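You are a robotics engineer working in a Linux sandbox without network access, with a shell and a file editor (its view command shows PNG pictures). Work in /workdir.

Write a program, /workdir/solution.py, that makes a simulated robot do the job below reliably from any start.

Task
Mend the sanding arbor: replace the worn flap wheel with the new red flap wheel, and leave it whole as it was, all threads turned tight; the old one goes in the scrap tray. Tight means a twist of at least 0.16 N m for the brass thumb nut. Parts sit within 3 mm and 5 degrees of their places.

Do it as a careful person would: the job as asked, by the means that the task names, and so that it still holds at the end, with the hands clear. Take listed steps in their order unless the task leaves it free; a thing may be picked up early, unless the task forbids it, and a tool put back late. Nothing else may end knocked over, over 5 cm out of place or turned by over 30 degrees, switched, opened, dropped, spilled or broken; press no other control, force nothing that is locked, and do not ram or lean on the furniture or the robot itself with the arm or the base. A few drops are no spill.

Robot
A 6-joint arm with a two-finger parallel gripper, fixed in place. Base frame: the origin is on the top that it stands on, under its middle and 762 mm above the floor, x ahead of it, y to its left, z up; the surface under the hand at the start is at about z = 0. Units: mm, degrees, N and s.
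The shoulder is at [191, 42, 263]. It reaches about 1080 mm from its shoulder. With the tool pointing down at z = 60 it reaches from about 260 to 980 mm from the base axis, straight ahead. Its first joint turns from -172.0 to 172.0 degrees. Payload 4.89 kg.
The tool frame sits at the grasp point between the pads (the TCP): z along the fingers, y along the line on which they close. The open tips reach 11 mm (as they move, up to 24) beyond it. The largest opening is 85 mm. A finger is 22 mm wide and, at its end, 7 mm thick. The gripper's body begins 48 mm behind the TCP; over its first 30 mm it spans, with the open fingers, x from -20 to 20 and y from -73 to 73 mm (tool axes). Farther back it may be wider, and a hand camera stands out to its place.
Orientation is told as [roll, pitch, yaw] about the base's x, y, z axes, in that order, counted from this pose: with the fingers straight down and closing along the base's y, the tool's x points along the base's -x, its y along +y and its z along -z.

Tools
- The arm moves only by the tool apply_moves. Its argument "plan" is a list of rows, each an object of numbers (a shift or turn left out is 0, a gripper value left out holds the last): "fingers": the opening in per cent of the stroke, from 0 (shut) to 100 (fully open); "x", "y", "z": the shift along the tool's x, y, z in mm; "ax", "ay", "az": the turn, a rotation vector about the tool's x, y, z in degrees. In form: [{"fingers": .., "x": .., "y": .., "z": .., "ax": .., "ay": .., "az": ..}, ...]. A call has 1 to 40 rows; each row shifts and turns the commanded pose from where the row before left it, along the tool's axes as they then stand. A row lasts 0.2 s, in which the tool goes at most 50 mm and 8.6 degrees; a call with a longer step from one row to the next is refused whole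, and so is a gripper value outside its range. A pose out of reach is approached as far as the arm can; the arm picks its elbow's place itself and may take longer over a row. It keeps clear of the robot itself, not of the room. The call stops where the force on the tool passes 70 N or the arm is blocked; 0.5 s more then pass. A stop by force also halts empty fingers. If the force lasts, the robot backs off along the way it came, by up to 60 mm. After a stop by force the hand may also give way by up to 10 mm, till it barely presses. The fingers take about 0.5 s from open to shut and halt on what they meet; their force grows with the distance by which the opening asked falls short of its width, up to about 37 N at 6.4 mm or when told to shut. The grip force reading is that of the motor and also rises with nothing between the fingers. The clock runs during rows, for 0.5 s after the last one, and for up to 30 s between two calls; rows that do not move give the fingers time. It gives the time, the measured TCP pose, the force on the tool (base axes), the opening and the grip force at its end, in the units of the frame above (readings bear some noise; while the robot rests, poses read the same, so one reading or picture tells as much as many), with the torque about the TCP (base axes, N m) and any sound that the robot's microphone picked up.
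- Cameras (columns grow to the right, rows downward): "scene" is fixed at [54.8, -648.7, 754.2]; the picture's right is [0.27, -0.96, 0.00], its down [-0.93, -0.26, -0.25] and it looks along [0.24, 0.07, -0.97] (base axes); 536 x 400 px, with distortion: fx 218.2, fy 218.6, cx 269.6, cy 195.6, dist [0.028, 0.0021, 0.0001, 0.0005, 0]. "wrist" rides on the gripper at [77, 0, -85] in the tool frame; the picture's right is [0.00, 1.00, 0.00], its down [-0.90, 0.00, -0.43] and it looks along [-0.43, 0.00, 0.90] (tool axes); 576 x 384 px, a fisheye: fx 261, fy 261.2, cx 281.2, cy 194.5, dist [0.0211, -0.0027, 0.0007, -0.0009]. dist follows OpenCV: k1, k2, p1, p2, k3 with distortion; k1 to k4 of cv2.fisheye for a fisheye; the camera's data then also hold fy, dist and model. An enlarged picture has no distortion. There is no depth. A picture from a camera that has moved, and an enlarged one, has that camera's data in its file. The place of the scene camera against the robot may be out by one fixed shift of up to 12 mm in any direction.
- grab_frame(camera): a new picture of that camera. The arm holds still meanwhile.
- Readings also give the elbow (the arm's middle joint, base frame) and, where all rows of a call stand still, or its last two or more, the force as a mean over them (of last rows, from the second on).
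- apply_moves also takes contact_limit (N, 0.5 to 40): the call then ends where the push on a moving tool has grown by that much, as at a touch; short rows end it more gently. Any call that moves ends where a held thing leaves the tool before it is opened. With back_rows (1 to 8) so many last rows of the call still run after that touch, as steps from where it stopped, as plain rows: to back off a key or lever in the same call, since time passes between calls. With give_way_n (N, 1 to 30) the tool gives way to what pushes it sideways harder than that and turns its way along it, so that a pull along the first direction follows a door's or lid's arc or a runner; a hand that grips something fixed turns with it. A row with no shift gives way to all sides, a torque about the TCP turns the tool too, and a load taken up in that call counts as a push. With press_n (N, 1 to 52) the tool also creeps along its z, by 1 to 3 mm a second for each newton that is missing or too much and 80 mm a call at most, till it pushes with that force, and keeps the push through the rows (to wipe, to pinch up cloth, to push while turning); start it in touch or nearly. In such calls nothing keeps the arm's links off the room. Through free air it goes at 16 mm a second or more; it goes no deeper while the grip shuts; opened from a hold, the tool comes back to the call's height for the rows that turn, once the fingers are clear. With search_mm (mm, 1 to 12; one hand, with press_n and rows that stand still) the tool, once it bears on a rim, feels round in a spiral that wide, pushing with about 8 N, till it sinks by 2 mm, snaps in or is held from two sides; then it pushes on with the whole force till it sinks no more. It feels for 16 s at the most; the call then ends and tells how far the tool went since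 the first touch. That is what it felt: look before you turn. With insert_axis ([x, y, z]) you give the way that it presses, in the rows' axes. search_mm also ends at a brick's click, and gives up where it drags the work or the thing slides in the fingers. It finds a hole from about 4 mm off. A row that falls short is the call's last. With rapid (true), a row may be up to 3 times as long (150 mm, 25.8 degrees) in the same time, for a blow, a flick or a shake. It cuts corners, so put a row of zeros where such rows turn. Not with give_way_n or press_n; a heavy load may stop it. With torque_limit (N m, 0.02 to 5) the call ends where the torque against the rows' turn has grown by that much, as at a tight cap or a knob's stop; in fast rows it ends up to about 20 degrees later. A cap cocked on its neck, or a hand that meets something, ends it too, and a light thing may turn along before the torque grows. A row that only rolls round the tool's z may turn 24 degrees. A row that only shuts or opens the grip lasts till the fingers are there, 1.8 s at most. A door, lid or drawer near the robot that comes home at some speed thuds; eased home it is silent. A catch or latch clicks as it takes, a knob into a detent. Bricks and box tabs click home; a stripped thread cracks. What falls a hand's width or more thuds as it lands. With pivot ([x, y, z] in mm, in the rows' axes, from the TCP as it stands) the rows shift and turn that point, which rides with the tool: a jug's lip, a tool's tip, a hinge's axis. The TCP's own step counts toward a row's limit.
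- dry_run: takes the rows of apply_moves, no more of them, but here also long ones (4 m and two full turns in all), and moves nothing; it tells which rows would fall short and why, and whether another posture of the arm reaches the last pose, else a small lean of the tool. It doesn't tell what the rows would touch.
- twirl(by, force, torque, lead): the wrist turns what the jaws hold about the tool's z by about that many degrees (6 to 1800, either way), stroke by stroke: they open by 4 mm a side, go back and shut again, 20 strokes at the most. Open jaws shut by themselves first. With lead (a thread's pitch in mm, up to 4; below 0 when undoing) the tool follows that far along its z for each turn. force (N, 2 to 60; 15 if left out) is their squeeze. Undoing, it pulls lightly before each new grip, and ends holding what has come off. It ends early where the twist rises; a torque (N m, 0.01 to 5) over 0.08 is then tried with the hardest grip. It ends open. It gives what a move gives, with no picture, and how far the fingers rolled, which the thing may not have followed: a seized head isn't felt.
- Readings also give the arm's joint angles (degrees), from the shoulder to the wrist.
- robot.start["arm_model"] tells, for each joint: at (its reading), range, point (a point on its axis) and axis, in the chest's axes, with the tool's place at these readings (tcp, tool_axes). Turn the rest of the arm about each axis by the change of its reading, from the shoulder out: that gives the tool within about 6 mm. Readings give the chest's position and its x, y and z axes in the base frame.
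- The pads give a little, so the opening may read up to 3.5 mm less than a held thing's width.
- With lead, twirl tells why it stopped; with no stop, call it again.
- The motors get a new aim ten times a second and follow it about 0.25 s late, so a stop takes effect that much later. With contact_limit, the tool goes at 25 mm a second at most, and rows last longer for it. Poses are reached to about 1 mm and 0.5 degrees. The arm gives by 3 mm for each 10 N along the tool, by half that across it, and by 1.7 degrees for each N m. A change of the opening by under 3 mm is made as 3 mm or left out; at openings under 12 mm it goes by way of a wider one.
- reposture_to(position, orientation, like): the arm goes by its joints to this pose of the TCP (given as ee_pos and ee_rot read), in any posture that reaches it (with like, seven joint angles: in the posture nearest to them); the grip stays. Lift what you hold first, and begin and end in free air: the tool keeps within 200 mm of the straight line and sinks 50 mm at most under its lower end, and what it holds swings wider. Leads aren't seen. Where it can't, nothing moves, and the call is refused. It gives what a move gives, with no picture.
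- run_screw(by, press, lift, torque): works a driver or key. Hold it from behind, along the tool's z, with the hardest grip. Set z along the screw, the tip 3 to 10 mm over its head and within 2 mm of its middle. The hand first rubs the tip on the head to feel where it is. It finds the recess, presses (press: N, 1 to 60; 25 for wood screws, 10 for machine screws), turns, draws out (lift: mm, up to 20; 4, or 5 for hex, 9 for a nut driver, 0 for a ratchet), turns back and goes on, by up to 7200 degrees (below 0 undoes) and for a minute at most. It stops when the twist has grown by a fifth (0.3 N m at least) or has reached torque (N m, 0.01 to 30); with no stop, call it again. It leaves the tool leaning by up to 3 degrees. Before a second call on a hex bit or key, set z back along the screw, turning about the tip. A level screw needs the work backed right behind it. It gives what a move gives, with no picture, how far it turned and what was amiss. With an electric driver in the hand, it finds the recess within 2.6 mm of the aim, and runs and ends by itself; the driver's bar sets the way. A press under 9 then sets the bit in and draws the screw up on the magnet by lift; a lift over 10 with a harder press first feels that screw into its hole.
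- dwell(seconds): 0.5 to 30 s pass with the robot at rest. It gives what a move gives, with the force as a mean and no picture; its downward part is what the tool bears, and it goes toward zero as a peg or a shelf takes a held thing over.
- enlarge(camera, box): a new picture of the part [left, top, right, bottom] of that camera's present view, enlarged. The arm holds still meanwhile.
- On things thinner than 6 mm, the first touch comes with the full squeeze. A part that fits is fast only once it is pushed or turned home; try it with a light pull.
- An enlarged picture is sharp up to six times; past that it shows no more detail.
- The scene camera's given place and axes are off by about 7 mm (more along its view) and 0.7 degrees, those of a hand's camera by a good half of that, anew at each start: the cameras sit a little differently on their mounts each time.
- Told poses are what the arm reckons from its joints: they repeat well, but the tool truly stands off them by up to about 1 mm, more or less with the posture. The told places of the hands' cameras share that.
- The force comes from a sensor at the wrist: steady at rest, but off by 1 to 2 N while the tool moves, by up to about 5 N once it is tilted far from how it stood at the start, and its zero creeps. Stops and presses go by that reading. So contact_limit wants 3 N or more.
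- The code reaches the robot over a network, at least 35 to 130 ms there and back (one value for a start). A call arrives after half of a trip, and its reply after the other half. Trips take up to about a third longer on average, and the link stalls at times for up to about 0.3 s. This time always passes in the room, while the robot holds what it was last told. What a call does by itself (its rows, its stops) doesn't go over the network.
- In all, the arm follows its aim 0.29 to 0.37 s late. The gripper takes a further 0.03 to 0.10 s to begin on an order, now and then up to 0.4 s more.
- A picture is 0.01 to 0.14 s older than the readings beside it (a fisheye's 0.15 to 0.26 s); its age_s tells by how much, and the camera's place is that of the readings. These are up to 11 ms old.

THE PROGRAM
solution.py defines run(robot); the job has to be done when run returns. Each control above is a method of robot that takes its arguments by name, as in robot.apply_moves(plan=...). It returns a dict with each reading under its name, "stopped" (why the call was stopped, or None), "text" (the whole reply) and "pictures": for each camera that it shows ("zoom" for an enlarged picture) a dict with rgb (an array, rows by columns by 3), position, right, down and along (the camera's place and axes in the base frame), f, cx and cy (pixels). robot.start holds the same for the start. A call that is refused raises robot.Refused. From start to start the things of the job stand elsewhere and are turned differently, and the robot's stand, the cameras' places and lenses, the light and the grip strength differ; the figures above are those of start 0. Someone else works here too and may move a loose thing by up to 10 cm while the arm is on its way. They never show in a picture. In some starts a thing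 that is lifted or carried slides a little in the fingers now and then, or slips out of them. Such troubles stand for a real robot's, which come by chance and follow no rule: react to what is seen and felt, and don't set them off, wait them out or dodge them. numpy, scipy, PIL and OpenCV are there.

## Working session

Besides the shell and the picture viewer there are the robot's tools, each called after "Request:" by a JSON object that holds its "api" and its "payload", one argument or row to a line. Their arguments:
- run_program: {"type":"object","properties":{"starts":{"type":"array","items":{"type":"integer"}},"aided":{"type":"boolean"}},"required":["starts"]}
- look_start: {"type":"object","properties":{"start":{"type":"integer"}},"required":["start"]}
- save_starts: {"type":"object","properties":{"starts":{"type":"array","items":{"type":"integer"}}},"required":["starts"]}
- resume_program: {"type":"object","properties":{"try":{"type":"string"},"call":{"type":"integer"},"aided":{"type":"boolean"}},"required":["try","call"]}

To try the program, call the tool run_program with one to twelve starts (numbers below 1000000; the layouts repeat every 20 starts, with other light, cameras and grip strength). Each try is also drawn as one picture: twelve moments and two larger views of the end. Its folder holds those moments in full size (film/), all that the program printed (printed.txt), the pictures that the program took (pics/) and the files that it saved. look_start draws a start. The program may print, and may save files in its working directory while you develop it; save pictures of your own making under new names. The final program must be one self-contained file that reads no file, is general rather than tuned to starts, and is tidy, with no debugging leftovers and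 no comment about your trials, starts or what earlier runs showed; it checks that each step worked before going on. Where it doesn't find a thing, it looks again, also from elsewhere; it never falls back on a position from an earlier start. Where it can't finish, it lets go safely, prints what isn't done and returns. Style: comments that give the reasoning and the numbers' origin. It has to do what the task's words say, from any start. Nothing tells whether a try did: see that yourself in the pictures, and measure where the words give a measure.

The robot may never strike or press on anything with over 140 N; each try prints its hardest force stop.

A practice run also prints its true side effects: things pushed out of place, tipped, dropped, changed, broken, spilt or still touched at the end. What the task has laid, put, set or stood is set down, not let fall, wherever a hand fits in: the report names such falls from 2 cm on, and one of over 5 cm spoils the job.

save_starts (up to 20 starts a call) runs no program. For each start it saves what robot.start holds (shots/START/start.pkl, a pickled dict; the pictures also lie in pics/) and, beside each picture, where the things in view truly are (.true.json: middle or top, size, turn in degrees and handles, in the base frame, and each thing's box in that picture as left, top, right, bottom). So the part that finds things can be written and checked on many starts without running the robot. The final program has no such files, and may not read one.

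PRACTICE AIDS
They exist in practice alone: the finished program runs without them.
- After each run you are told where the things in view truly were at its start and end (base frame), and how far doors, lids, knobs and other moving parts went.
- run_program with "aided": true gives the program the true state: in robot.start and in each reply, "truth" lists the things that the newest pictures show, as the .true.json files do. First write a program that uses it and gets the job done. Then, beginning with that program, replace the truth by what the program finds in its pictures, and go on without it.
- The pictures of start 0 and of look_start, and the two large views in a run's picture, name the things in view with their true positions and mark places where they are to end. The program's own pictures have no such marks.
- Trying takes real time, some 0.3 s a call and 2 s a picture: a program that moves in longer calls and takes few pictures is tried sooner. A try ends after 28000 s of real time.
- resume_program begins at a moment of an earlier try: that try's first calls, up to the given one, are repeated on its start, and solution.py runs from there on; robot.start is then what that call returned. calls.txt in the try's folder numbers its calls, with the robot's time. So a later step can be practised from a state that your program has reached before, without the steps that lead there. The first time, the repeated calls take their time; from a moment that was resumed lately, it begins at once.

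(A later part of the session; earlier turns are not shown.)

View /tmp/sc0.png

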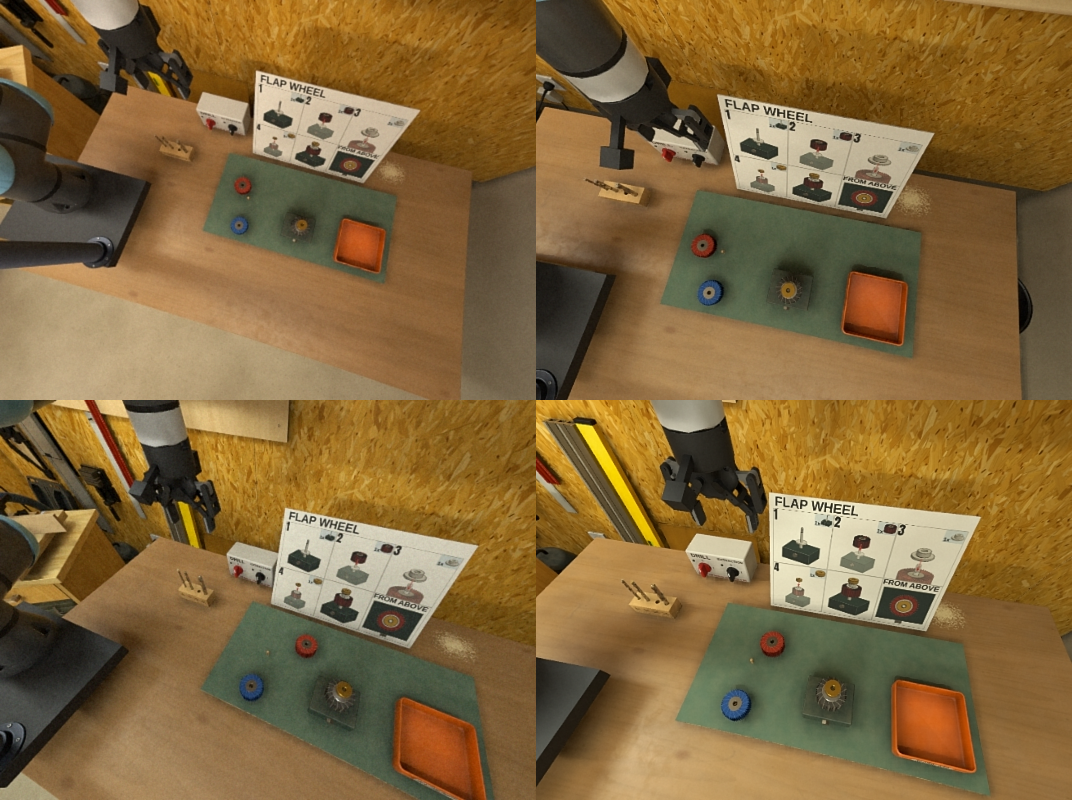

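View /tmp/sc1.png

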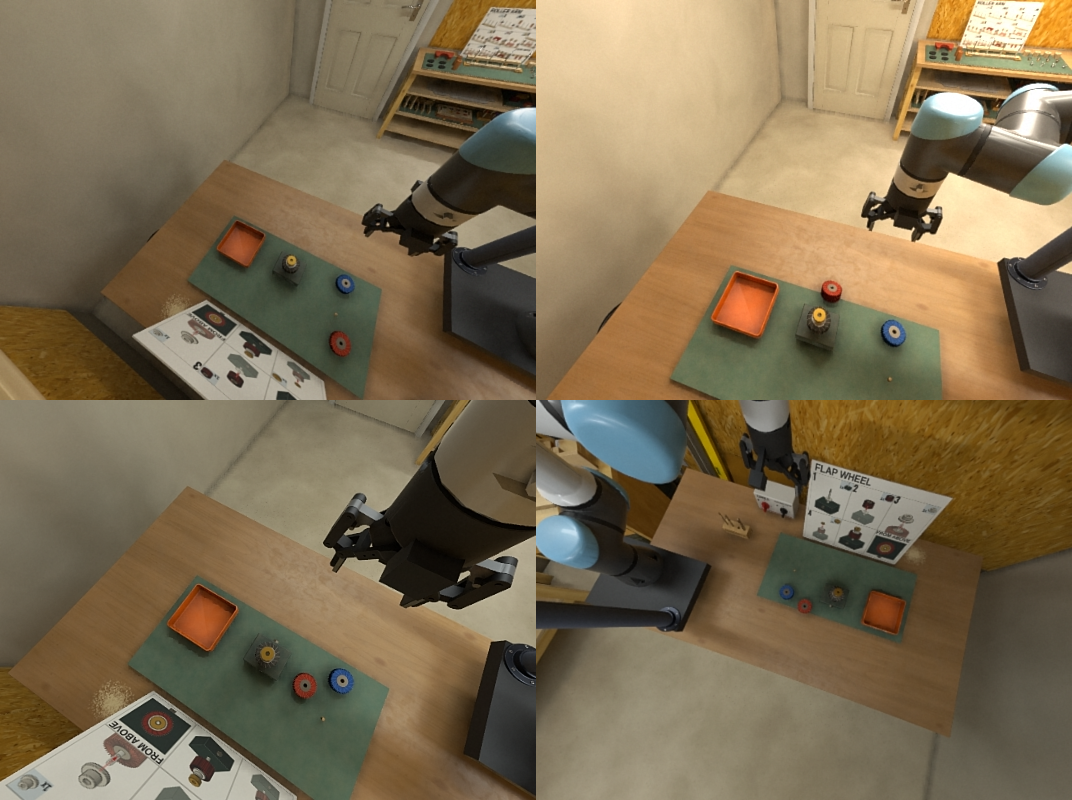

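View /tmp/sc2.png

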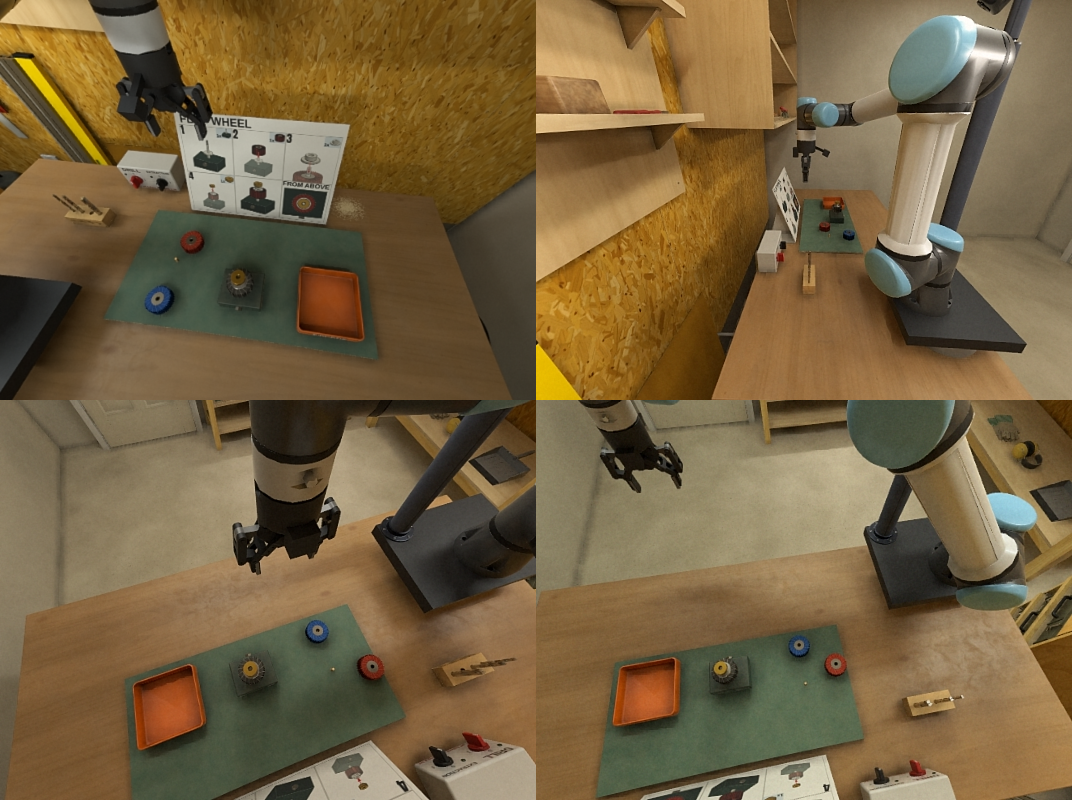

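View /tmp/sc3.png

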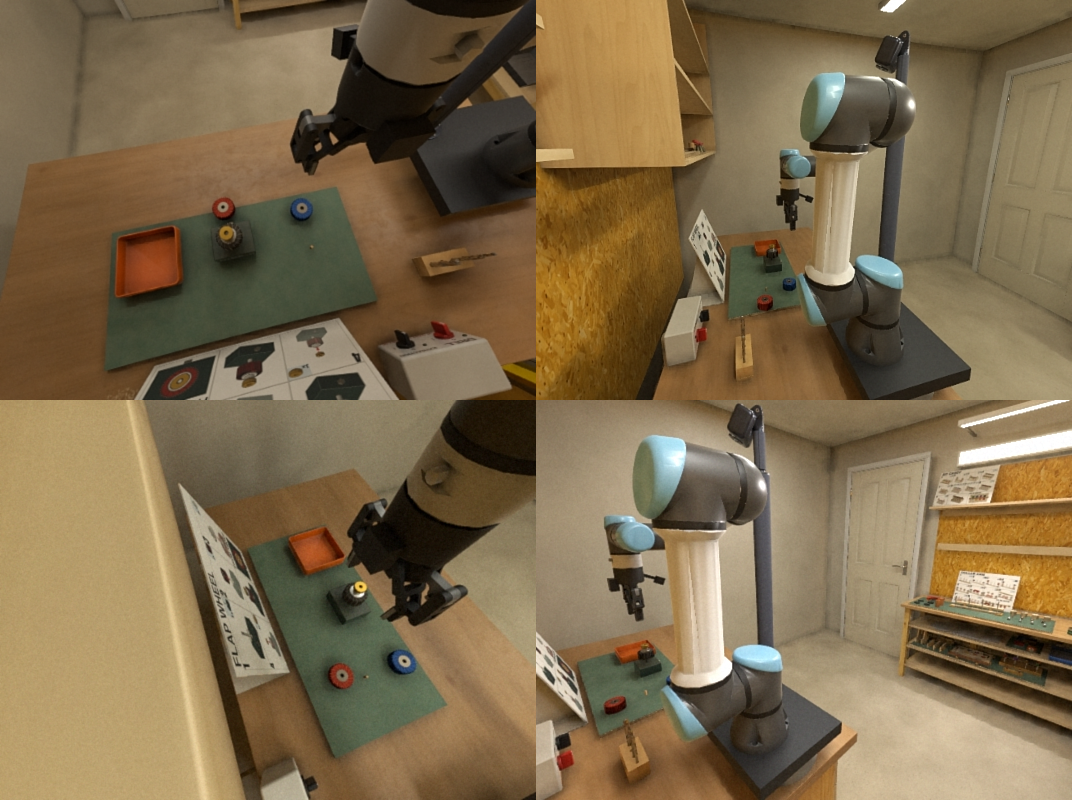

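View /tmp/sc4.png

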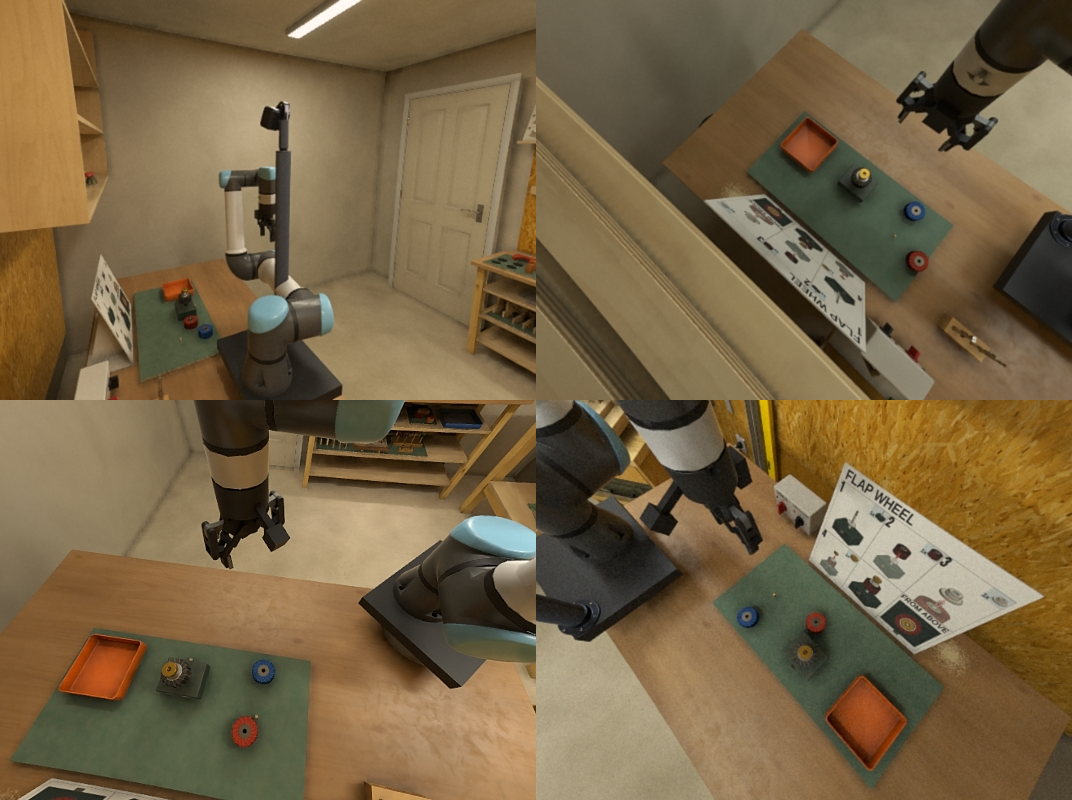

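```bash
mkdir -p /workdir/dev; cd /workdir; cat > dev/base.py <<'EOF'
import numpy as np, cv2, pickle
from scipy.spatial.transform import Rotation as Rot
R0=np.diag([-1.,1.,-1.])
def rot_of(rpy): return Rot.from_euler('xyz',rpy,degrees=True).as_matrix()@R0
def down(yaw): return rot_of([0,0,yaw])
class Arm:
    def __init__(s,robot):
        s.r=robot; s.last=robot.start; s.p=np.array(s.last['ee_pos'],float); s.R=rot_of(s.last['ee_rot'])
    def rows(s,p,R,step=45,turn=8,fingers=None):
        p=np.array(p,float)
        rv=Rot.from_matrix(s.R.T@R).as_rotvec()
        n=int(max(1,np.ceil(np.linalg.norm(p-s.p)/step),np.ceil(np.degrees(np.linalg.norm(rv))/turn)))
        out=[];Rk=s.R.copy();dR=Rot.from_rotvec(rv/n).as_matrix();a=np.degrees(rv/n)
        for k in range(n):
            d=Rk.T@(p-s.p)/n
            row=dict(x=d[0],y=d[1],z=d[2],ax=a[0],ay=a[1],az=a[2])
            row={k:float(v) for k,v in row.items()}
            if fingers is not None: row['fingers']=fingers
            out.append(row);Rk=Rk@dR
        return out
    def go(s,p,R=None,step=45,turn=8,fingers=None,**kw):
        if R is None: R=s.R
        rows=s.rows(p,R,step,turn,fingers)
        for i in range(0,len(rows),40):
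            s.last=s.r.apply_moves(plan=rows[i:i+40],**kw)
        s.p=np.array(p,float);s.R=R
        if s.last['stopped']: s.sync()
        s.show('go')
        return s.last
    def sync(s):
        s.p=np.array(s.last['ee_pos'],float); s.R=rot_of(s.last['ee_rot'])
    def show(s,tag):
        l=s.last
        print(tag,'t',l['t'],l['ee_pos'],l['ee_rot'],'F',l['ft_force'],'M',l['moment'],'w',l['gripper_width'],l['gripper_force'],l['stopped'])
    def grip(s,f,n=4):
        s.last=s.r.apply_moves(plan=[{'fingers':f}]+[{}]*n); s.show('grip'); return s.last
def truth(rep,name):
    for t in rep['truth'] if isinstance(rep['truth'],list) else rep['truth']['things']:
        if t['name']==name: return t
EOF
cat dev/base.py > solution.py; cat >> solution.py <<'EOF'
def run(robot):
    a=Arm(robot)
    print(robot.start['truth'])
    r=robot.enlarge(camera='scene',box=[245,65,425,190]); print(r.keys(), {k:(v if k!='rgb' else v.shape) for k,v in r['pictures']['zoom'].items()})
    print(r['text'])
    c=np.array([145,-720,0.])
    r=a.go(c+[0,0,260],down(0)); print(r['text'], r['pictures'].keys())
    r=robot.grab_frame(camera='wrist'); print(r['text'])
    a.go(c+[0,0,180],down(0)); robot.grab_frame(camera='wrist')
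    r=robot.enlarge(camera='wrist',box=[200,140,380,260]); print({k:(v if k!='rgb' else v.shape) for k,v in r['pictures']['zoom'].items()})
    a.go(c+[0,0,260],down(0))
    a.go(c+[60,0,260],rot_of([0,-50,0])); robot.grab_frame(camera='wrist')
    robot.enlarge(camera='wrist',box=[150,60,420,240])
    a.go(c+[0,0,260],down(0))
    a.go(c+[-40,0,120+60],rot_of([0,-20,0])); robot.grab_frame(camera='wrist')
    robot.enlarge(camera='wrist',box=[200,140,380,260])
    a.go(c+[0,0,260],down(0))
    a.go([235,-500,200]); a.go([235,-500,100]); robot.grab_frame(camera='wrist')
    robot.enlarge(camera='wrist',box=[200,140,380,260])
EOF
```

```text
(no output)
```

Request:
{"api": "run_program", "payload": {
  "starts": [0],
  "aided": true
}}

```text
start 0: the program ran to its end; ended at 16 s after 19 calls; force stops 0; side effects: none; picture: runs/002_start0/film.png
truly, at the start (base frame, mm): red flap wheel middle [235.0, -500.0, 27.0], turned 171.0 degrees; clamping flange middle [145.0, -720.0, 111.0], turned -90.0 degrees; brass thumb nut middle [145.0, -720.0, 125.0], turned -90.0 degrees; worn flap wheel middle [145.0, -720.0, 89.0], turned -90.0 degrees; scrap tray top [145.0, -925.0, 16.0], turned -90.0 degrees; drill bit middle [300.0, -269.0, 65.0], turned -90.0 degrees; drill bit middle [300.0, -217.0, 65.0], turned -90.0 degrees; drill bit middle [300.0, -191.0, 65.0], turned -90.0 degrees; drill power switch middle [425.0, -318.0, 46.0], turned to 0.0 degrees (shut 0.0, open 90.0); extraction switch middle [425.0, -402.0, 46.0], turned to 0.0 degrees (shut 0.0, open 90.0); bit stand middle [300.0, -230.0, 20.0], turned -90.0 degrees; blue flap wheel middle [100.0, -530.0, 27.0], turned -90.0 degrees
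truly, at the end (base frame, mm): red flap wheel middle [235.0, -500.0, 27.0], turned 171.0 degrees; clamping flange middle [145.0, -720.0, 111.0], turned -90.0 degrees; brass thumb nut middle [145.0, -720.0, 125.0], turned -90.0 degrees; worn flap wheel middle [145.0, -720.0, 89.0], turned -90.0 degrees; scrap tray top [145.0, -925.0, 16.0], turned -90.0 degrees; blue flap wheel middle [100.0, -530.0, 27.0], turned -90.0 degrees; extraction switch middle [425.0, -402.0, 46.0], turned to 0.0 degrees (shut 0.0, open 90.0); drill bit middle [300.0, -269.0, 65.0], turned -90.0 degrees; flap wheel board middle [200.0, -720.0, 15.0], turned -90.0 degrees; arbor holder middle [145.0, -720.0, 69.0], turned -90.0 degrees; drill power switch middle [425.0, -318.0, 46.0], turned to 0.0 degrees (shut 0.0, open 90.0); flap wheel leaflet middle [444.0, -702.0, 143.0], turned -91.0 degrees; bit stand middle [300.0, -230.0, 20.0], turned -90.0 degrees; drill bit middle [300.0, -217.0, 65.0], turned -90.0 degrees; drill bit middle [300.0, -191.0, 65.0], turned -90.0 degrees; scrap tray middle [145.0, -925.0, 30.0], turned -90.0 degrees
truly, parts that move: drill power switch turns from 0 (shut) to 90 (open) degrees: 0 at the start, 0 to 0 on the way, 0 at the end; extraction switch turns from 0 (shut) to 90 (open) degrees: 0 at the start, 0 to 0 on the way, 0 at the end
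6.0], 'handles': [[418.0, -402.0, 46.0]], 'moves': 'turns', 'axis': [1.0, 0.0, 0.0], 'pivot': [435.0, -402.0, 46.0], 'now': 0.0, 'shut_open': [0.0, 90.0]}, {'name': 'bit stand', 'centre': [300.0, -230.0, 20.0], 'size': [110.0, 44.0, 40.0], 'yaw': -90.0, 'tilt': 0, 'foot_top_z': [0.0, 40.0]}, {'name': 'blue flap wheel', 'centre': [100.0, -530.0, 27.0], 'size': [58.0, 57.0, 30.0], 'yaw': -90.0, 'tilt': 0, 'foot_top_z': [12.0, 42.0]}]
dict_keys(['stopped', 'text', '3.02 times; it has an f, cx and cy of its own', 'truth', 'pictures']) {'position': array([  54.8, -648.7,  754.2]), 'right': array([ 0.2721, -0.9623,  0.    ]), 'down': array([-0.9315, -0.2635, -0.2507]), 'along': array([ 0.2412,  0.0682, -0.9681]), 'f': 658.4, 'cx': 74.2, 'cy': 400.7, 'age_s': 0.057, 'rgb': (396, 536, 3)}
3.02 times; it has an f, cx and cy of its own
go t 2.8 [145.2, -720.3, 259.1] [0.2, 0.0, 0.0] F [0.3, 0.4, -0.1] M [-0.05, 0.06, -0.01] w 85.3 0.1 None
t: 2.8
ee_pos: [145.2, -720.3, 259.1]
ee_rot: [0.2, 0.0, 0.0]
ft_force: [0.3, 0.4, -0.1]
moment: [-0.05, 0.06, -0.01]
gripper_width: 85.3
gripper_force: 0.1
joint angles: [-93.9, 34.1, 0.0, 72.8, 106.7, 90.0, -93.9]
elbow: [50.9, -238.2, 615.0]
joints allow a turn about the tool's z of: [270.0, -80.0]
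chest position: [0.1, 0.0, 263.1]
chest axes: [[1.0, -0.0001, 0.0], [0.0001, 1.0, 0.0], [0.0, 0.0, 1.0]] dict_keys([])
taken
go t 4.1 [145.0, -720.5, 180.0] [0.0, 0.0, 0.0] F [0.2, 0.2, 0.3] M [-0.04, 0.04, -0.01] w 85.3 0.1 None
{'position': array([  68. , -720.4,  263.5]), 'right': array([-1.e-04,  1.e+00,  7.e-04]), 'down': array([ 9.028e-01, -3.000e-04,  4.301e-01]), 'along': array([ 4.301e-01,  8.000e-04, -9.028e-01]), 'f': 786.3, 'cx': 257.4, 'cy': 269.6, 'age_s': 0.195, 'rgb': (576, 576, 3)}
go t 5.3 [145.0, -720.5, 259.7] [-0.1, 0.0, 0.0] F [0.2, -0.2, -0.4] M [0.02, 0.04, -0.01] w 85.3 0.0 None
go t 7.5 [205.5, -720.5, 259.7] [-0.1, -49.8, 0.3] F [-6.3, 0.6, -2.5] M [0.08, -0.8, -0.03] w 85.3 0.0 None
go t 9.8 [145.2, -720.2, 260.0] [-0.1, -0.2, 0.0] F [0.8, 0.3, 0.0] M [-0.05, 0.13, -0.01] w 85.3 0.1 None
go t 11.2 [105.7, -720.6, 180.4] [-0.2, -19.8, 0.2] F [-1.9, 0.4, -0.9] M [0.01, -0.26, 0.0] w 85.3 0.2 None
go t 12.7 [145.5, -720.2, 259.5] [0.0, 0.0, 0.1] F [-0.3, 0.5, -0.5] M [-0.08, -0.03, -0.02] w 85.3 0.0 None
go t 14.6 [235.3, -500.3, 199.6] [-0.1, 0.0, 0.1] F [0.4, 0.2, -0.1] M [-0.01, 0.05, 0.0] w 85.3 0.0 None
go t 16.0 [235.2, -499.4, 100.1] [0.2, 0.0, 0.1] F [0.2, 0.0, 0.2] M [0.0, 0.03, 0.0] w 85.3 0.0 None
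```

```bash
cd /workdir; ls -R runs/002_start0; cat runs/002_start0/calls.txt | cut -c1-200
```

```text
runs/002_start0:
calls.txt
film
film.png
pics
printed.txt
solution.py

runs/002_start0/film:
00_0s.png
01_0s.png
02_5s.png
03_5s.png
04_5s.png
05_5s.png
06_11s.png
07_11s.png
08_11s.png
09_11s.png
10_16s.png
11_16s.png

runs/002_start0/pics:
000_scene.json
000_scene.png
000_wrist.json
000_wrist.png
001_zoom.json
001_zoom.png
003_wrist.json
003_wrist.png
005_wrist.json
005_wrist.png
006_zoom.json
006_zoom.png
010_wrist.json
010_wrist.png
011_zoom.json
011_zoom.png
015_wrist.json
015_wrist.png
016_zoom.json
016_zoom.png
020_wrist.json
020_wrist.png
021_zoom.json
021_zoom.png
1 0.1 s enlarge
2 2.8 s apply_moves
3 2.9 s grab_frame
4 4.1 s apply_moves
5 4.1 s grab_frame
6 4.2 s enlarge
7 5.3 s apply_moves
8 7.5 s apply_moves
9 7.5 s grab_frame
10 7.6 s enlarge
11 9.8 s apply_moves
12 11.2 s apply_moves
13 11.2 s grab_frame
14 11.3 s enlarge
15 12.7 s apply_moves
16 14.6 s apply_moves
17 16.0 s apply_moves
18 16.0 s grab_frame
19 16.1 s enlarge
```

View /workdir/runs/002_start0/pics/001_zoom.png

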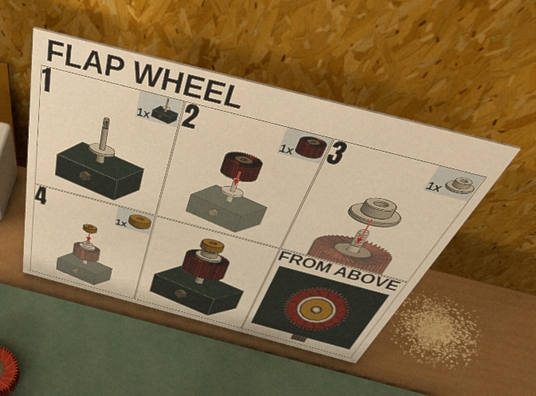

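View /workdir/runs/002_start0/pics/005_wrist.png

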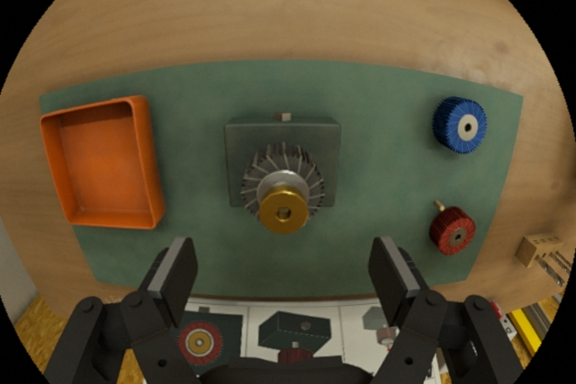

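View /workdir/runs/002_start0/pics/006_zoom.png

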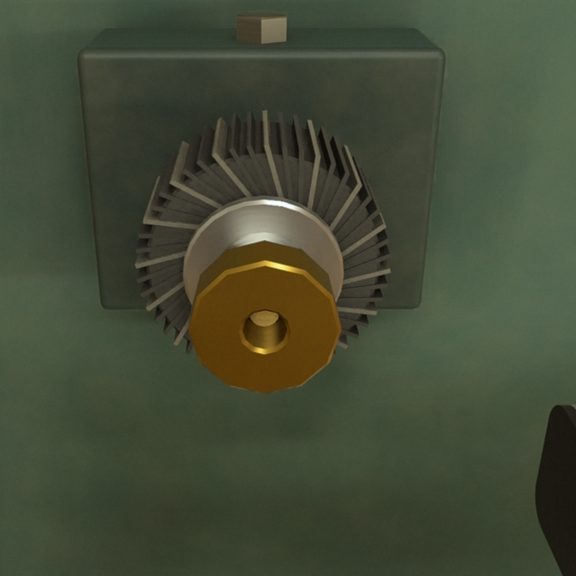

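View /workdir/runs/002_start0/pics/011_zoom.png

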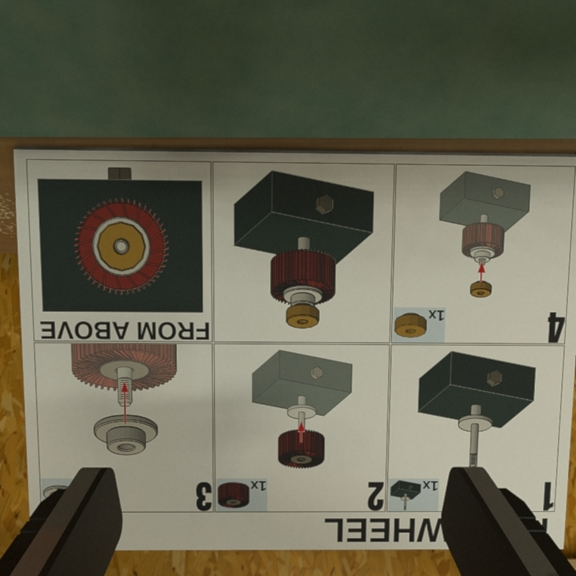

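View /workdir/runs/002_start0/pics/016_zoom.png

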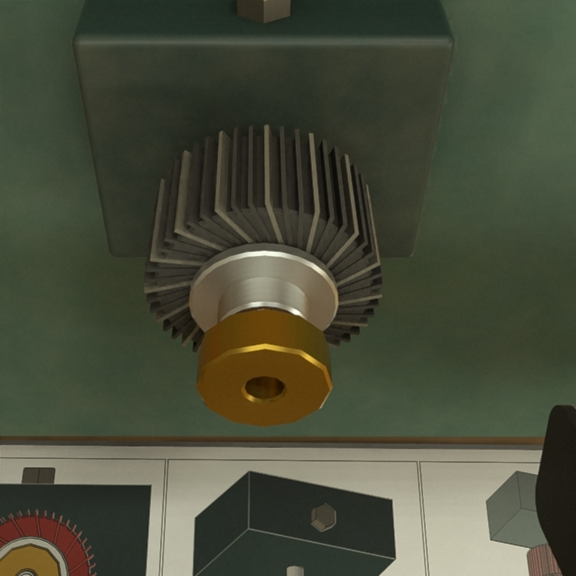

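View /workdir/runs/002_start0/pics/021_zoom.png

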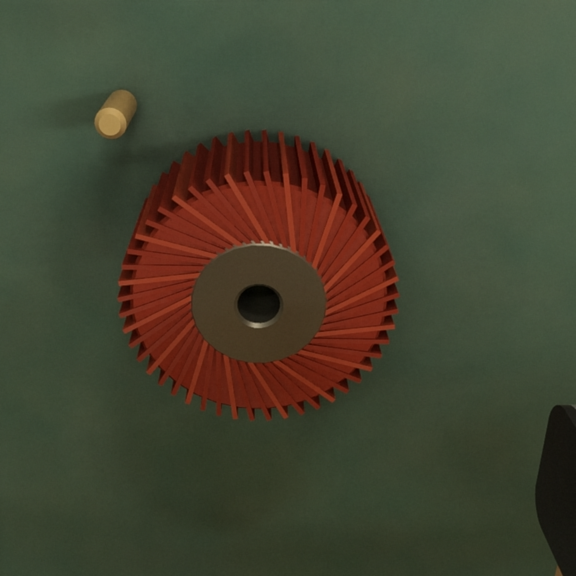

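```bash
cd /workdir; grep -o '"name": "red flap wheel[^}]*}' shots/5/pics/000_scene.true.json; cat dev/base.py > solution.py; cat >> solution.py <<'EOF'
def tr(r,n):
    t=truth(r,n); print('   ',n,t and (t['centre'],t['yaw'],t['tilt'],t['foot_top_z']))
def run(robot):
    a=Arm(robot)
    c=np.array([145,-720,0.])
    a.go(c+[0,0,200],down(0),fingers=55)
    a.go(c+[0,0,143.5],down(0),step=20)
    robot.grab_frame(camera='wrist')
    a.grip(0)
    r=robot.grab_frame(camera='wrist'); tr(r,'brass thumb nut')
    for i in range(8):
        a.last=robot.twirl(by=-360,force=30,lead=-1.25); print(a.last['text']); a.sync()
        r=robot.grab_frame(camera='wrist'); tr(r,'brass thumb nut');tr(r,'clamping flange');tr(r,'worn flap wheel')
        if a.last['gripper_width']<31: break
    a.go(a.p+[0,0,25],step=10)
    r=robot.grab_frame(camera='wrist'); tr(r,'brass thumb nut')
    robot.enlarge(camera='wrist',box=[200,160,380,320])
EOF
```

```text
"name": "red flap wheel", "centre": [93.0, -657.0, 25.0], "size": [58.0, 57.0, 30.0], "yaw": -164.0, "tilt": 24, "foot_top_z": [-3.0, 53.0], "box": [284, 280, 307, 303]}
```

Request:
{"api": "run_program", "payload": {
  "starts": [0],
  "aided": true
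}}

```text
start 0: the program ran to its end; ended at 328 s after 24 calls; force stops 0; side effects: none; picture: runs/003_start0/film.png
truly, at the start (base frame, mm): red flap wheel middle [235.0, -500.0, 27.0], turned 171.0 degrees; clamping flange middle [145.0, -720.0, 111.0], turned -90.0 degrees; brass thumb nut middle [145.0, -720.0, 125.0], turned -90.0 degrees; worn flap wheel middle [145.0, -720.0, 89.0], turned -90.0 degrees; scrap tray top [145.0, -925.0, 16.0], turned -90.0 degrees; drill bit middle [300.0, -269.0, 65.0], turned -90.0 degrees; drill bit middle [300.0, -217.0, 65.0], turned -90.0 degrees; drill bit middle [300.0, -191.0, 65.0], turned -90.0 degrees; drill power switch middle [425.0, -318.0, 46.0], turned to 0.0 degrees (shut 0.0, open 90.0); extraction switch middle [425.0, -402.0, 46.0], turned to 0.0 degrees (shut 0.0, open 90.0); bit stand middle [300.0, -230.0, 20.0], turned -90.0 degrees; blue flap wheel middle [100.0, -530.0, 27.0], turned -90.0 degrees
truly, at the end (base frame, mm): red flap wheel middle [235.0, -500.0, 27.0], turned 171.0 degrees; clamping flange middle [145.0, -720.0, 111.0], turned -90.0 degrees; brass thumb nut middle [145.0, -720.0, 132.0], turned -146.0 degrees; worn flap wheel middle [145.0, -720.0, 89.0], turned -90.0 degrees; scrap tray top [145.0, -925.0, 16.0], turned -90.0 degrees; arbor holder middle [145.0, -720.0, 69.0], turned -90.0 degrees; flap wheel board middle [200.0, -720.0, 15.0], turned -90.0 degrees; blue flap wheel middle [100.0, -530.0, 27.0], turned -90.0 degrees; scrap tray middle [145.0, -925.0, 30.0], turned -90.0 degrees; flap wheel leaflet middle [444.0, -702.0, 143.0], turned -91.0 degrees; extraction switch middle [425.0, -402.0, 46.0], turned to 0.0 degrees (shut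 0.0, open 90.0)
truly, parts that move: drill power switch turns from 0 (shut) to 90 (open) degrees: 0 at the start, 0 to 0 on the way, 0 at the end; extraction switch turns from 0 (shut) to 90 (open) degrees: 0 at the start, 0 to 0 on the way, 0 at the end
 44.6
gripper_force: 0.1
joint angles: [-93.8, 40.3, 0.0, 79.5, 119.2, 90.4, -92.1]
elbow: [49.0, -274.9, 586.9]
chest position: [0.1, 0.0, 263.1]
chest axes: [[1.0, 0.0, 0.0], [0.0, 1.0, 0.0], [0.0, 0.0, 1.0]]
fingers rolled: -360.0
strokes: 3
    brass thumb nut ([145.0, -720.0, 131.0], -90.0, 0, [124.0, 139.0])
    clamping flange ([145.0, -720.0, 111.0], -90.0, 0, [104.0, 117.0])
    worn flap wheel ([145.0, -720.0, 89.0], -90.0, 0, [74.0, 104.0])
t: 231.9
ee_pos: [145.3, -719.6, 151.8]
ee_rot: [0.5, 0.7, -1.9]
ft_force: [0.0, 0.2, 0.3]
mean force: [0.14, 0.31, 0.2]
moment: [-0.02, 0.03, 0.01]
gripper_width: 44.6
gripper_force: 0.0
joint angles: [-93.7, 40.1, 0.0, 79.4, 119.1, 90.7, -91.8]
elbow: [50.0, -274.0, 588.1]
chest position: [0.1, 0.0, 263.1]
chest axes: [[1.0, 0.0, 0.0], [0.0, 1.0, 0.0], [0.0, 0.0, 1.0]]
fingers rolled: -360.0
strokes: 3
    brass thumb nut ([145.0, -720.0, 132.0], -90.0, 0, [125.0, 140.0])
    clamping flange ([145.0, -720.0, 111.0], -90.0, 0, [104.0, 117.0])
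    worn flap wheel ([145.0, -720.0, 89.0], -90.0, 0, [74.0, 104.0])
t: 278.7
ee_pos: [145.1, -720.0, 153.5]
ee_rot: [0.5, 0.7, -1.9]
ft_force: [0.3, -0.1, 1.0]
mean force: [0.42, -0.07, 0.78]
moment: [0.01, 0.05, -0.01]
gripper_width: 44.6
gripper_force: 0.1
joint angles: [-93.7, 40.0, 0.0, 79.3, 118.8, 90.7, -91.8]
elbow: [50.1, -273.0, 588.0]
chest position: [0.1, 0.0, 263.1]
chest axes: [[1.0, 0.0, 0.0], [0.0, 1.0, 0.0], [0.0, 0.0, 1.0]]
fingers rolled: -360.0
strokes: 5
    brass thumb nut ([145.0, -720.0, 132.0], -118.0, 0, [125.0, 140.0])
    clamping flange ([145.0, -720.0, 111.0], -90.0, 0, [104.0, 117.0])
    worn flap wheel ([145.0, -720.0, 89.0], -90.0, 0, [74.0, 104.0])
t: 326.7
ee_pos: [145.1, -719.7, 155.4]
ee_rot: [0.2, 0.7, -1.6]
ft_force: [0.3, 0.1, 0.1]
mean force: [0.33, 0.03, 0.34]
moment: [-0.01, 0.06, -0.01]
gripper_width: 44.6
gripper_force: 0.1
joint angles: [-93.7, 39.8, 0.0, 79.6, 119.2, 90.7, -92.1]
elbow: [50.0, -271.8, 589.9]
chest position: [0.1, 0.0, 263.1]
chest axes: [[1.0, 0.0, 0.0], [0.0, 1.0, 0.0], [0.0, 0.0, 1.0]]
fingers rolled: -360.0
strokes: 5
    brass thumb nut ([145.0, -720.0, 132.0], -146.0, 0, [125.0, 140.0])
    clamping flange ([145.0, -720.0, 111.0], -90.0, 0, [104.0, 117.0])
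    worn flap wheel ([145.0, -720.0, 89.0], -90.0, 0, [74.0, 104.0])
go t 328.1 [145.0, -719.6, 180.0] [0.2, 0.7, -1.6] F [0.2, -0.2, 0.0] M [0.03, 0.03, -0.02] w 44.6 0.0 None
    brass thumb nut ([145.0, -720.0, 132.0], -146.0, 0, [125.0, 140.0])
```

```bash
cd /workdir; grep -v -E "chest|elbow|joint ang|ft_force|gripper_force" runs/003_start0/printed.txt | head -70; ls runs/003_start0/pics
```

```text
go t 2.8 [145.3, -720.2, 199.6] [0.1, -0.1, 0.0] F [0.2, 0.7, -0.3] M [-0.09, 0.04, -0.02] w 47.2 0.1 None
go t 4.1 [145.1, -720.2, 143.4] [0.0, 0.0, 0.0] F [0.4, 0.2, 0.3] M [-0.04, 0.06, 0.0] w 47.2 0.1 None
grip t 6.1 [145.1, -720.2, 143.5] [0.0, 0.0, 0.0] F [0.4, 0.4, 0.6] M [-0.06, 0.07, -0.01] w 29.9 36.2 None
    brass thumb nut ([145.0, -720.0, 125.0], -90.0, 0, [118.0, 133.0])
t: 50.9
ee_pos: [145.7, -719.9, 144.8]
ee_rot: [-0.2, -0.2, -0.5]
mean force: [0.23, 0.04, -0.26]
moment: [-0.02, 0.03, -0.01]
gripper_width: 44.6
fingers rolled: -360.0
strokes: 4
    brass thumb nut ([145.0, -720.0, 126.0], -90.0, 0, [119.0, 134.0])
    clamping flange ([145.0, -720.0, 111.0], -90.0, 0, [104.0, 117.0])
    worn flap wheel ([145.0, -720.0, 89.0], -90.0, 0, [74.0, 104.0])
t: 86.5
ee_pos: [145.4, -720.3, 146.2]
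ee_rot: [0.6, -0.5, -0.7]
mean force: [-0.01, 0.25, -0.1]
moment: [-0.01, -0.01, -0.01]
gripper_width: 44.6
fingers rolled: -360.0
strokes: 3
    brass thumb nut ([145.0, -720.0, 128.0], -90.0, 0, [120.0, 135.0])
    clamping flange ([145.0, -720.0, 111.0], -90.0, 0, [104.0, 117.0])
    worn flap wheel ([145.0, -720.0, 89.0], -90.0, 0, [74.0, 104.0])
t: 123.2
ee_pos: [144.6, -720.4, 147.6]
ee_rot: [1.1, -0.1, -0.9]
mean force: [0.28, 0.38, 0.25]
moment: [-0.1, 0.05, 0.0]
gripper_width: 44.6
fingers rolled: -360.0
strokes: 3
    brass thumb nut ([145.0, -720.0, 129.0], -90.0, 0, [121.0, 136.0])
    clamping flange ([145.0, -720.0, 111.0], -90.0, 0, [104.0, 117.0])
    worn flap wheel ([145.0, -720.0, 89.0], -90.0, 0, [74.0, 104.0])
t: 159.1
ee_pos: [145.1, -720.1, 148.7]
ee_rot: [0.9, 0.2, -1.5]
mean force: [0.11, 0.21, 0.64]
moment: [-0.04, 0.04, 0.0]
gripper_width: 44.6
fingers rolled: -360.0
strokes: 3
    brass thumb nut ([145.0, -720.0, 130.0], -91.0, 0, [123.0, 138.0])
    clamping flange ([145.0, -720.0, 111.0], -90.0, 0, [104.0, 117.0])
    worn flap wheel ([145.0, -720.0, 89.0], -90.0, 0, [74.0, 104.0])
t: 195.0
ee_pos: [144.9, -720.0, 150.0]
ee_rot: [0.5, 0.3, -1.7]
mean force: [0.29, 0.05, 0.09]
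moment: [0.02, 0.05, -0.01]
gripper_width: 44.6
fingers rolled: -360.0
strokes: 3
    brass thumb nut ([145.0, -720.0, 131.0], -90.0, 0, [124.0, 139.0])
    clamping flange ([145.0, -720.0, 111.0], -90.0, 0, [104.0, 117.0])
    worn flap wheel ([145.0, -720.0, 89.0], -90.0, 0, [74.0, 104.0])
t: 231.9
ee_pos: [145.3, -719.6, 151.8]
ee_rot: [0.5, 0.7, -1.9]
mean force: [0.14, 0.31, 0.2]
moment: [-0.02, 0.03, 0.01]
gripper_width: 44.6
fingers rolled: -360.0
strokes: 3
    brass thumb nut ([145.0, -720.0, 132.0], -90.0, 0, [125.0, 140.0])
    clamping flange ([145.0, -720.0, 111.0], -90.0, 0, [104.0, 117.0])
    worn flap wheel ([145.0, -720.0, 89.0], -90.0, 0, [74.0, 104.0])
000_scene.json
000_scene.png
000_wrist.json
000_wrist.png
003_wrist.json
003_wrist.png
006_wrist.json
006_wrist.png
009_wrist.json
009_wrist.png
012_wrist.json
012_wrist.png
015_wrist.json
015_wrist.png
018_wrist.json
018_wrist.png
021_wrist.json
021_wrist.png
024_wrist.json
024_wrist.png
027_wrist.json
027_wrist.png
030_wrist.json
030_wrist.png
032_wrist.json
032_wrist.png
033_zoom.json
033_zoom.png
```

```bash
cd /workdir; python3 -c "
from PIL import Image
W=Image.new('RGB',(1152,768))
for j,n in enumerate(['003_wrist','006_wrist','027_wrist','032_wrist']):
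    W.paste(Image.open(f'runs/003_start0/pics/{n}.png'),((j%2)*576,(j//2)*384))
W.save('/tmp/a.png')"; cat runs/003_start0/calls.txt
```

```text
1 2.8 s apply_moves
2 4.1 s apply_moves
3 4.2 s grab_frame
4 6.1 s apply_moves
5 6.2 s grab_frame
6 50.9 s twirl
7 51.0 s grab_frame
8 86.5 s twirl
9 86.5 s grab_frame
10 123.2 s twirl
11 123.3 s grab_frame
12 159.1 s twirl
13 159.2 s grab_frame
14 195.0 s twirl
15 195.1 s grab_frame
16 231.9 s twirl
17 231.9 s grab_frame
18 278.7 s twirl
19 278.7 s grab_frame
20 326.7 s twirl
21 326.7 s grab_frame
22 328.1 s apply_moves
23 328.1 s grab_frame
24 328.2 s enlarge
```

View /tmp/a.png

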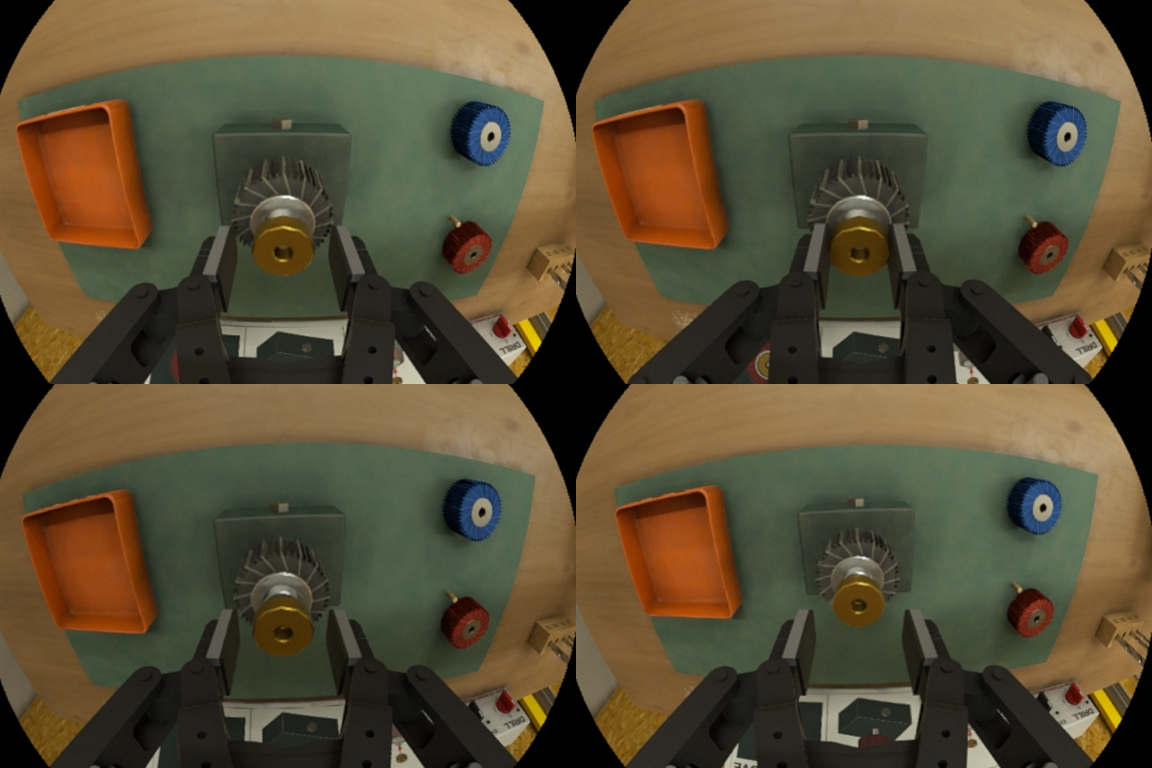

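```bash
cd /workdir; cat dev/base.py > solution.py; cat >> solution.py <<'EOF'
def tr(r,n):
    t=truth(r,n); print('   ',n,t and (t['centre'],t['yaw'],t['tilt'],t['foot_top_z']))
def run(robot):
    r=robot.apply_moves(plan=[{}]); robot.start.update(r)
    a=Arm(robot)
    c=np.array([145,-720,0.])
    for k in range(5):
        a.go([145,-720,a.p[2]],down(0))
        a.grip(0,2)
        p=a.p.copy()
        r=a.go(p+[0,0,8],step=1,contact_limit=8); print(r['text'])
        r=robot.grab_frame(camera='wrist'); tr(r,'brass thumb nut')
        if not a.last['stopped']: break
        a.go(p)
        a.last=robot.twirl(by=-180,force=30,lead=-1.25); print(a.last['text']); a.sync()
    a.go(a.p+[0,0,15],step=10)
    r=robot.grab_frame(camera='wrist'); tr(r,'brass thumb nut')
    robot.enlarge(camera='wrist',box=[200,160,380,320])
EOF
```

```text
(no output)
```

Request:
{"api": "resume_program", "payload": {
  "try": "003_start0",
  "call": 14,
  "aided": true
}}

```text
start 0: the program ran to its end; ended at 255 s after 20 calls; force stops 0; side effects: wheel nut is still touched; picture: runs/004_start0/film.png
truly, at the start (base frame, mm): red flap wheel middle [235.0, -500.0, 27.0], turned 171.0 degrees; clamping flange middle [145.0, -720.0, 111.0], turned -90.0 degrees; brass thumb nut middle [145.0, -720.0, 125.0], turned -90.0 degrees; worn flap wheel middle [145.0, -720.0, 89.0], turned -90.0 degrees; scrap tray top [145.0, -925.0, 16.0], turned -90.0 degrees; drill bit middle [300.0, -269.0, 65.0], turned -90.0 degrees; drill bit middle [300.0, -217.0, 65.0], turned -90.0 degrees; drill bit middle [300.0, -191.0, 65.0], turned -90.0 degrees; drill power switch middle [425.0, -318.0, 46.0], turned to 0.0 degrees (shut 0.0, open 90.0); extraction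 switch middle [425.0, -402.0, 46.0], turned to 0.0 degrees (shut 0.0, open 90.0); bit stand middle [300.0, -230.0, 20.0], turned -90.0 degrees; blue flap wheel middle [100.0, -530.0, 27.0], turned -90.0 degrees
truly, at the end (base frame, mm): red flap wheel middle [235.0, -500.0, 27.0], turned 171.0 degrees; clamping flange middle [145.0, -720.0, 111.0], turned -90.0 degrees; brass thumb nut middle [145.0, -720.0, 155.0], turned -90.0 degrees; worn flap wheel middle [145.0, -720.0, 89.0], turned -90.0 degrees; scrap tray top [145.0, -925.0, 16.0], turned -90.0 degrees; arbor holder middle [145.0, -720.0, 69.0], turned -90.0 degrees; flap wheel board middle [200.0, -720.0, 15.0], turned -90.0 degrees; blue flap wheel middle [100.0, -530.0, 27.0], turned -90.0 degrees; scrap tray middle [145.0, -925.0, 30.0], turned -90.0 degrees; flap wheel leaflet middle [444.0, -702.0, 143.0], turned -91.0 degrees; extraction switch middle [425.0, -402.0, 46.0], turned to 0.0 degrees (shut 0.0, open 90.0)
truly, parts that move: drill power switch turns from 0 (shut) to 90 (open) degrees: 0 at the start, 0 to 0 on the way, 0 at the end; extraction switch turns from 0 (shut) to 90 (open) degrees: 0 at the start, 0 to 0 on the way, 0 at the end
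6 0.1 None
grip t 224.6 [145.3, -719.8, 151.1] [0.0, -0.1, 0.1] F [0.2, 0.0, 0.0] M [0.02, 0.06, 0.0] w 29.9 36.5 None
go t 226.3 [145.3, -719.8, 151.1] [0.0, -0.1, 0.1] F [0.0, 0.8, 0.3] M [0.04, 0.04, 0.0] w 29.9 36.6 stopped in row 6: the force on the tool changed by as much as was asked; the commanded pose now lies on the row's line, as far along as the tool got
t: 226.3
ee_pos: [145.3, -719.8, 151.1]
ee_rot: [0.0, -0.1, 0.1]
ft_force: [0.0, 0.8, 0.3]
moment: [0.04, 0.04, 0.0]
gripper_width: 29.9
gripper_force: 36.6
joint angles: [-93.9, 39.9, 0.0, 80.0, 119.9, 89.9, -94.1]
elbow: [48.0, -273.1, 589.0]
joints allow a turn about the tool's z of: [270.0, -80.0]
chest position: [0.1, 0.0, 263.1]
chest axes: [[1.0, 0.0, 0.0], [0.0, 1.0, 0.0], [0.0, 0.0, 1.0]]
stopped in row 6: the force on the tool changed by as much as was asked; the commanded pose now lies on the row's line, as far along as the tool got
    brass thumb nut ([145.0, -720.0, 132.0], 90.0, 0, [124.0, 139.0])
go t 227.3 [145.2, -719.8, 151.1] [0.1, -0.2, 0.2] F [2.6, 1.4, -0.1] M [0.03, 0.01, -0.01] w 29.9 36.2 None
t: 249.1
ee_pos: [145.6, -719.6, 151.5]
ee_rot: [-0.1, -0.2, -0.2]
ft_force: [0.3, 0.1, 0.5]
mean force: [0.4, -0.12, 0.33]
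moment: [0.01, 0.06, -0.01]
gripper_width: 44.6
gripper_force: 0.0
joint angles: [-93.9, 39.8, 0.0, 80.2, 120.1, 89.8, -93.8]
elbow: [48.1, -272.0, 589.0]
chest position: [0.1, 0.0, 263.1]
chest axes: [[1.0, 0.0, 0.0], [0.0, 1.0, 0.0], [0.0, 0.0, 1.0]]
fingers rolled: -180.0
strokes: 2
go t 250.0 [144.6, -720.0, 151.4] [-0.1, -0.2, -0.2] F [0.7, -0.1, 0.4] M [0.02, 0.13, 0.0] w 44.6 0.0 None
grip t 251.6 [144.6, -719.7, 151.4] [0.0, -0.2, -0.2] F [0.3, 0.1, 0.5] M [0.02, 0.05, 0.01] w 29.9 36.3 None
go t 254.0 [144.5, -719.8, 159.2] [0.0, -0.2, -0.2] F [-0.2, 0.4, -1.3] M [-0.04, -0.02, -0.01] w 29.9 36.6 None
t: 254.0
ee_pos: [144.5, -719.8, 159.2]
ee_rot: [0.0, -0.2, -0.2]
ft_force: [-0.2, 0.4, -1.3]
moment: [-0.04, -0.02, -0.01]
gripper_width: 29.9
gripper_force: 36.6
joint angles: [-94.0, 39.3, 0.0, 79.7, 119.1, 89.8, -93.9]
elbow: [47.9, -268.9, 592.0]
joints allow a turn about the tool's z of: [270.0, -80.0]
chest position: [0.1, 0.0, 263.1]
chest axes: [[1.0, 0.0, 0.0], [0.0, 1.0, 0.0], [0.0, 0.0, 1.0]]
    brass thumb nut ([145.0, -720.0, 140.0], -90.0, 0, [133.0, 148.0])
go t 255.2 [144.4, -719.5, 174.0] [0.0, -0.2, -0.2] F [0.0, 0.0, -1.4] M [0.01, 0.01, -0.01] w 29.9 36.3 None
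    brass thumb nut ([145.0, -720.0, 155.0], -90.0, 0, [147.0, 162.0])
```

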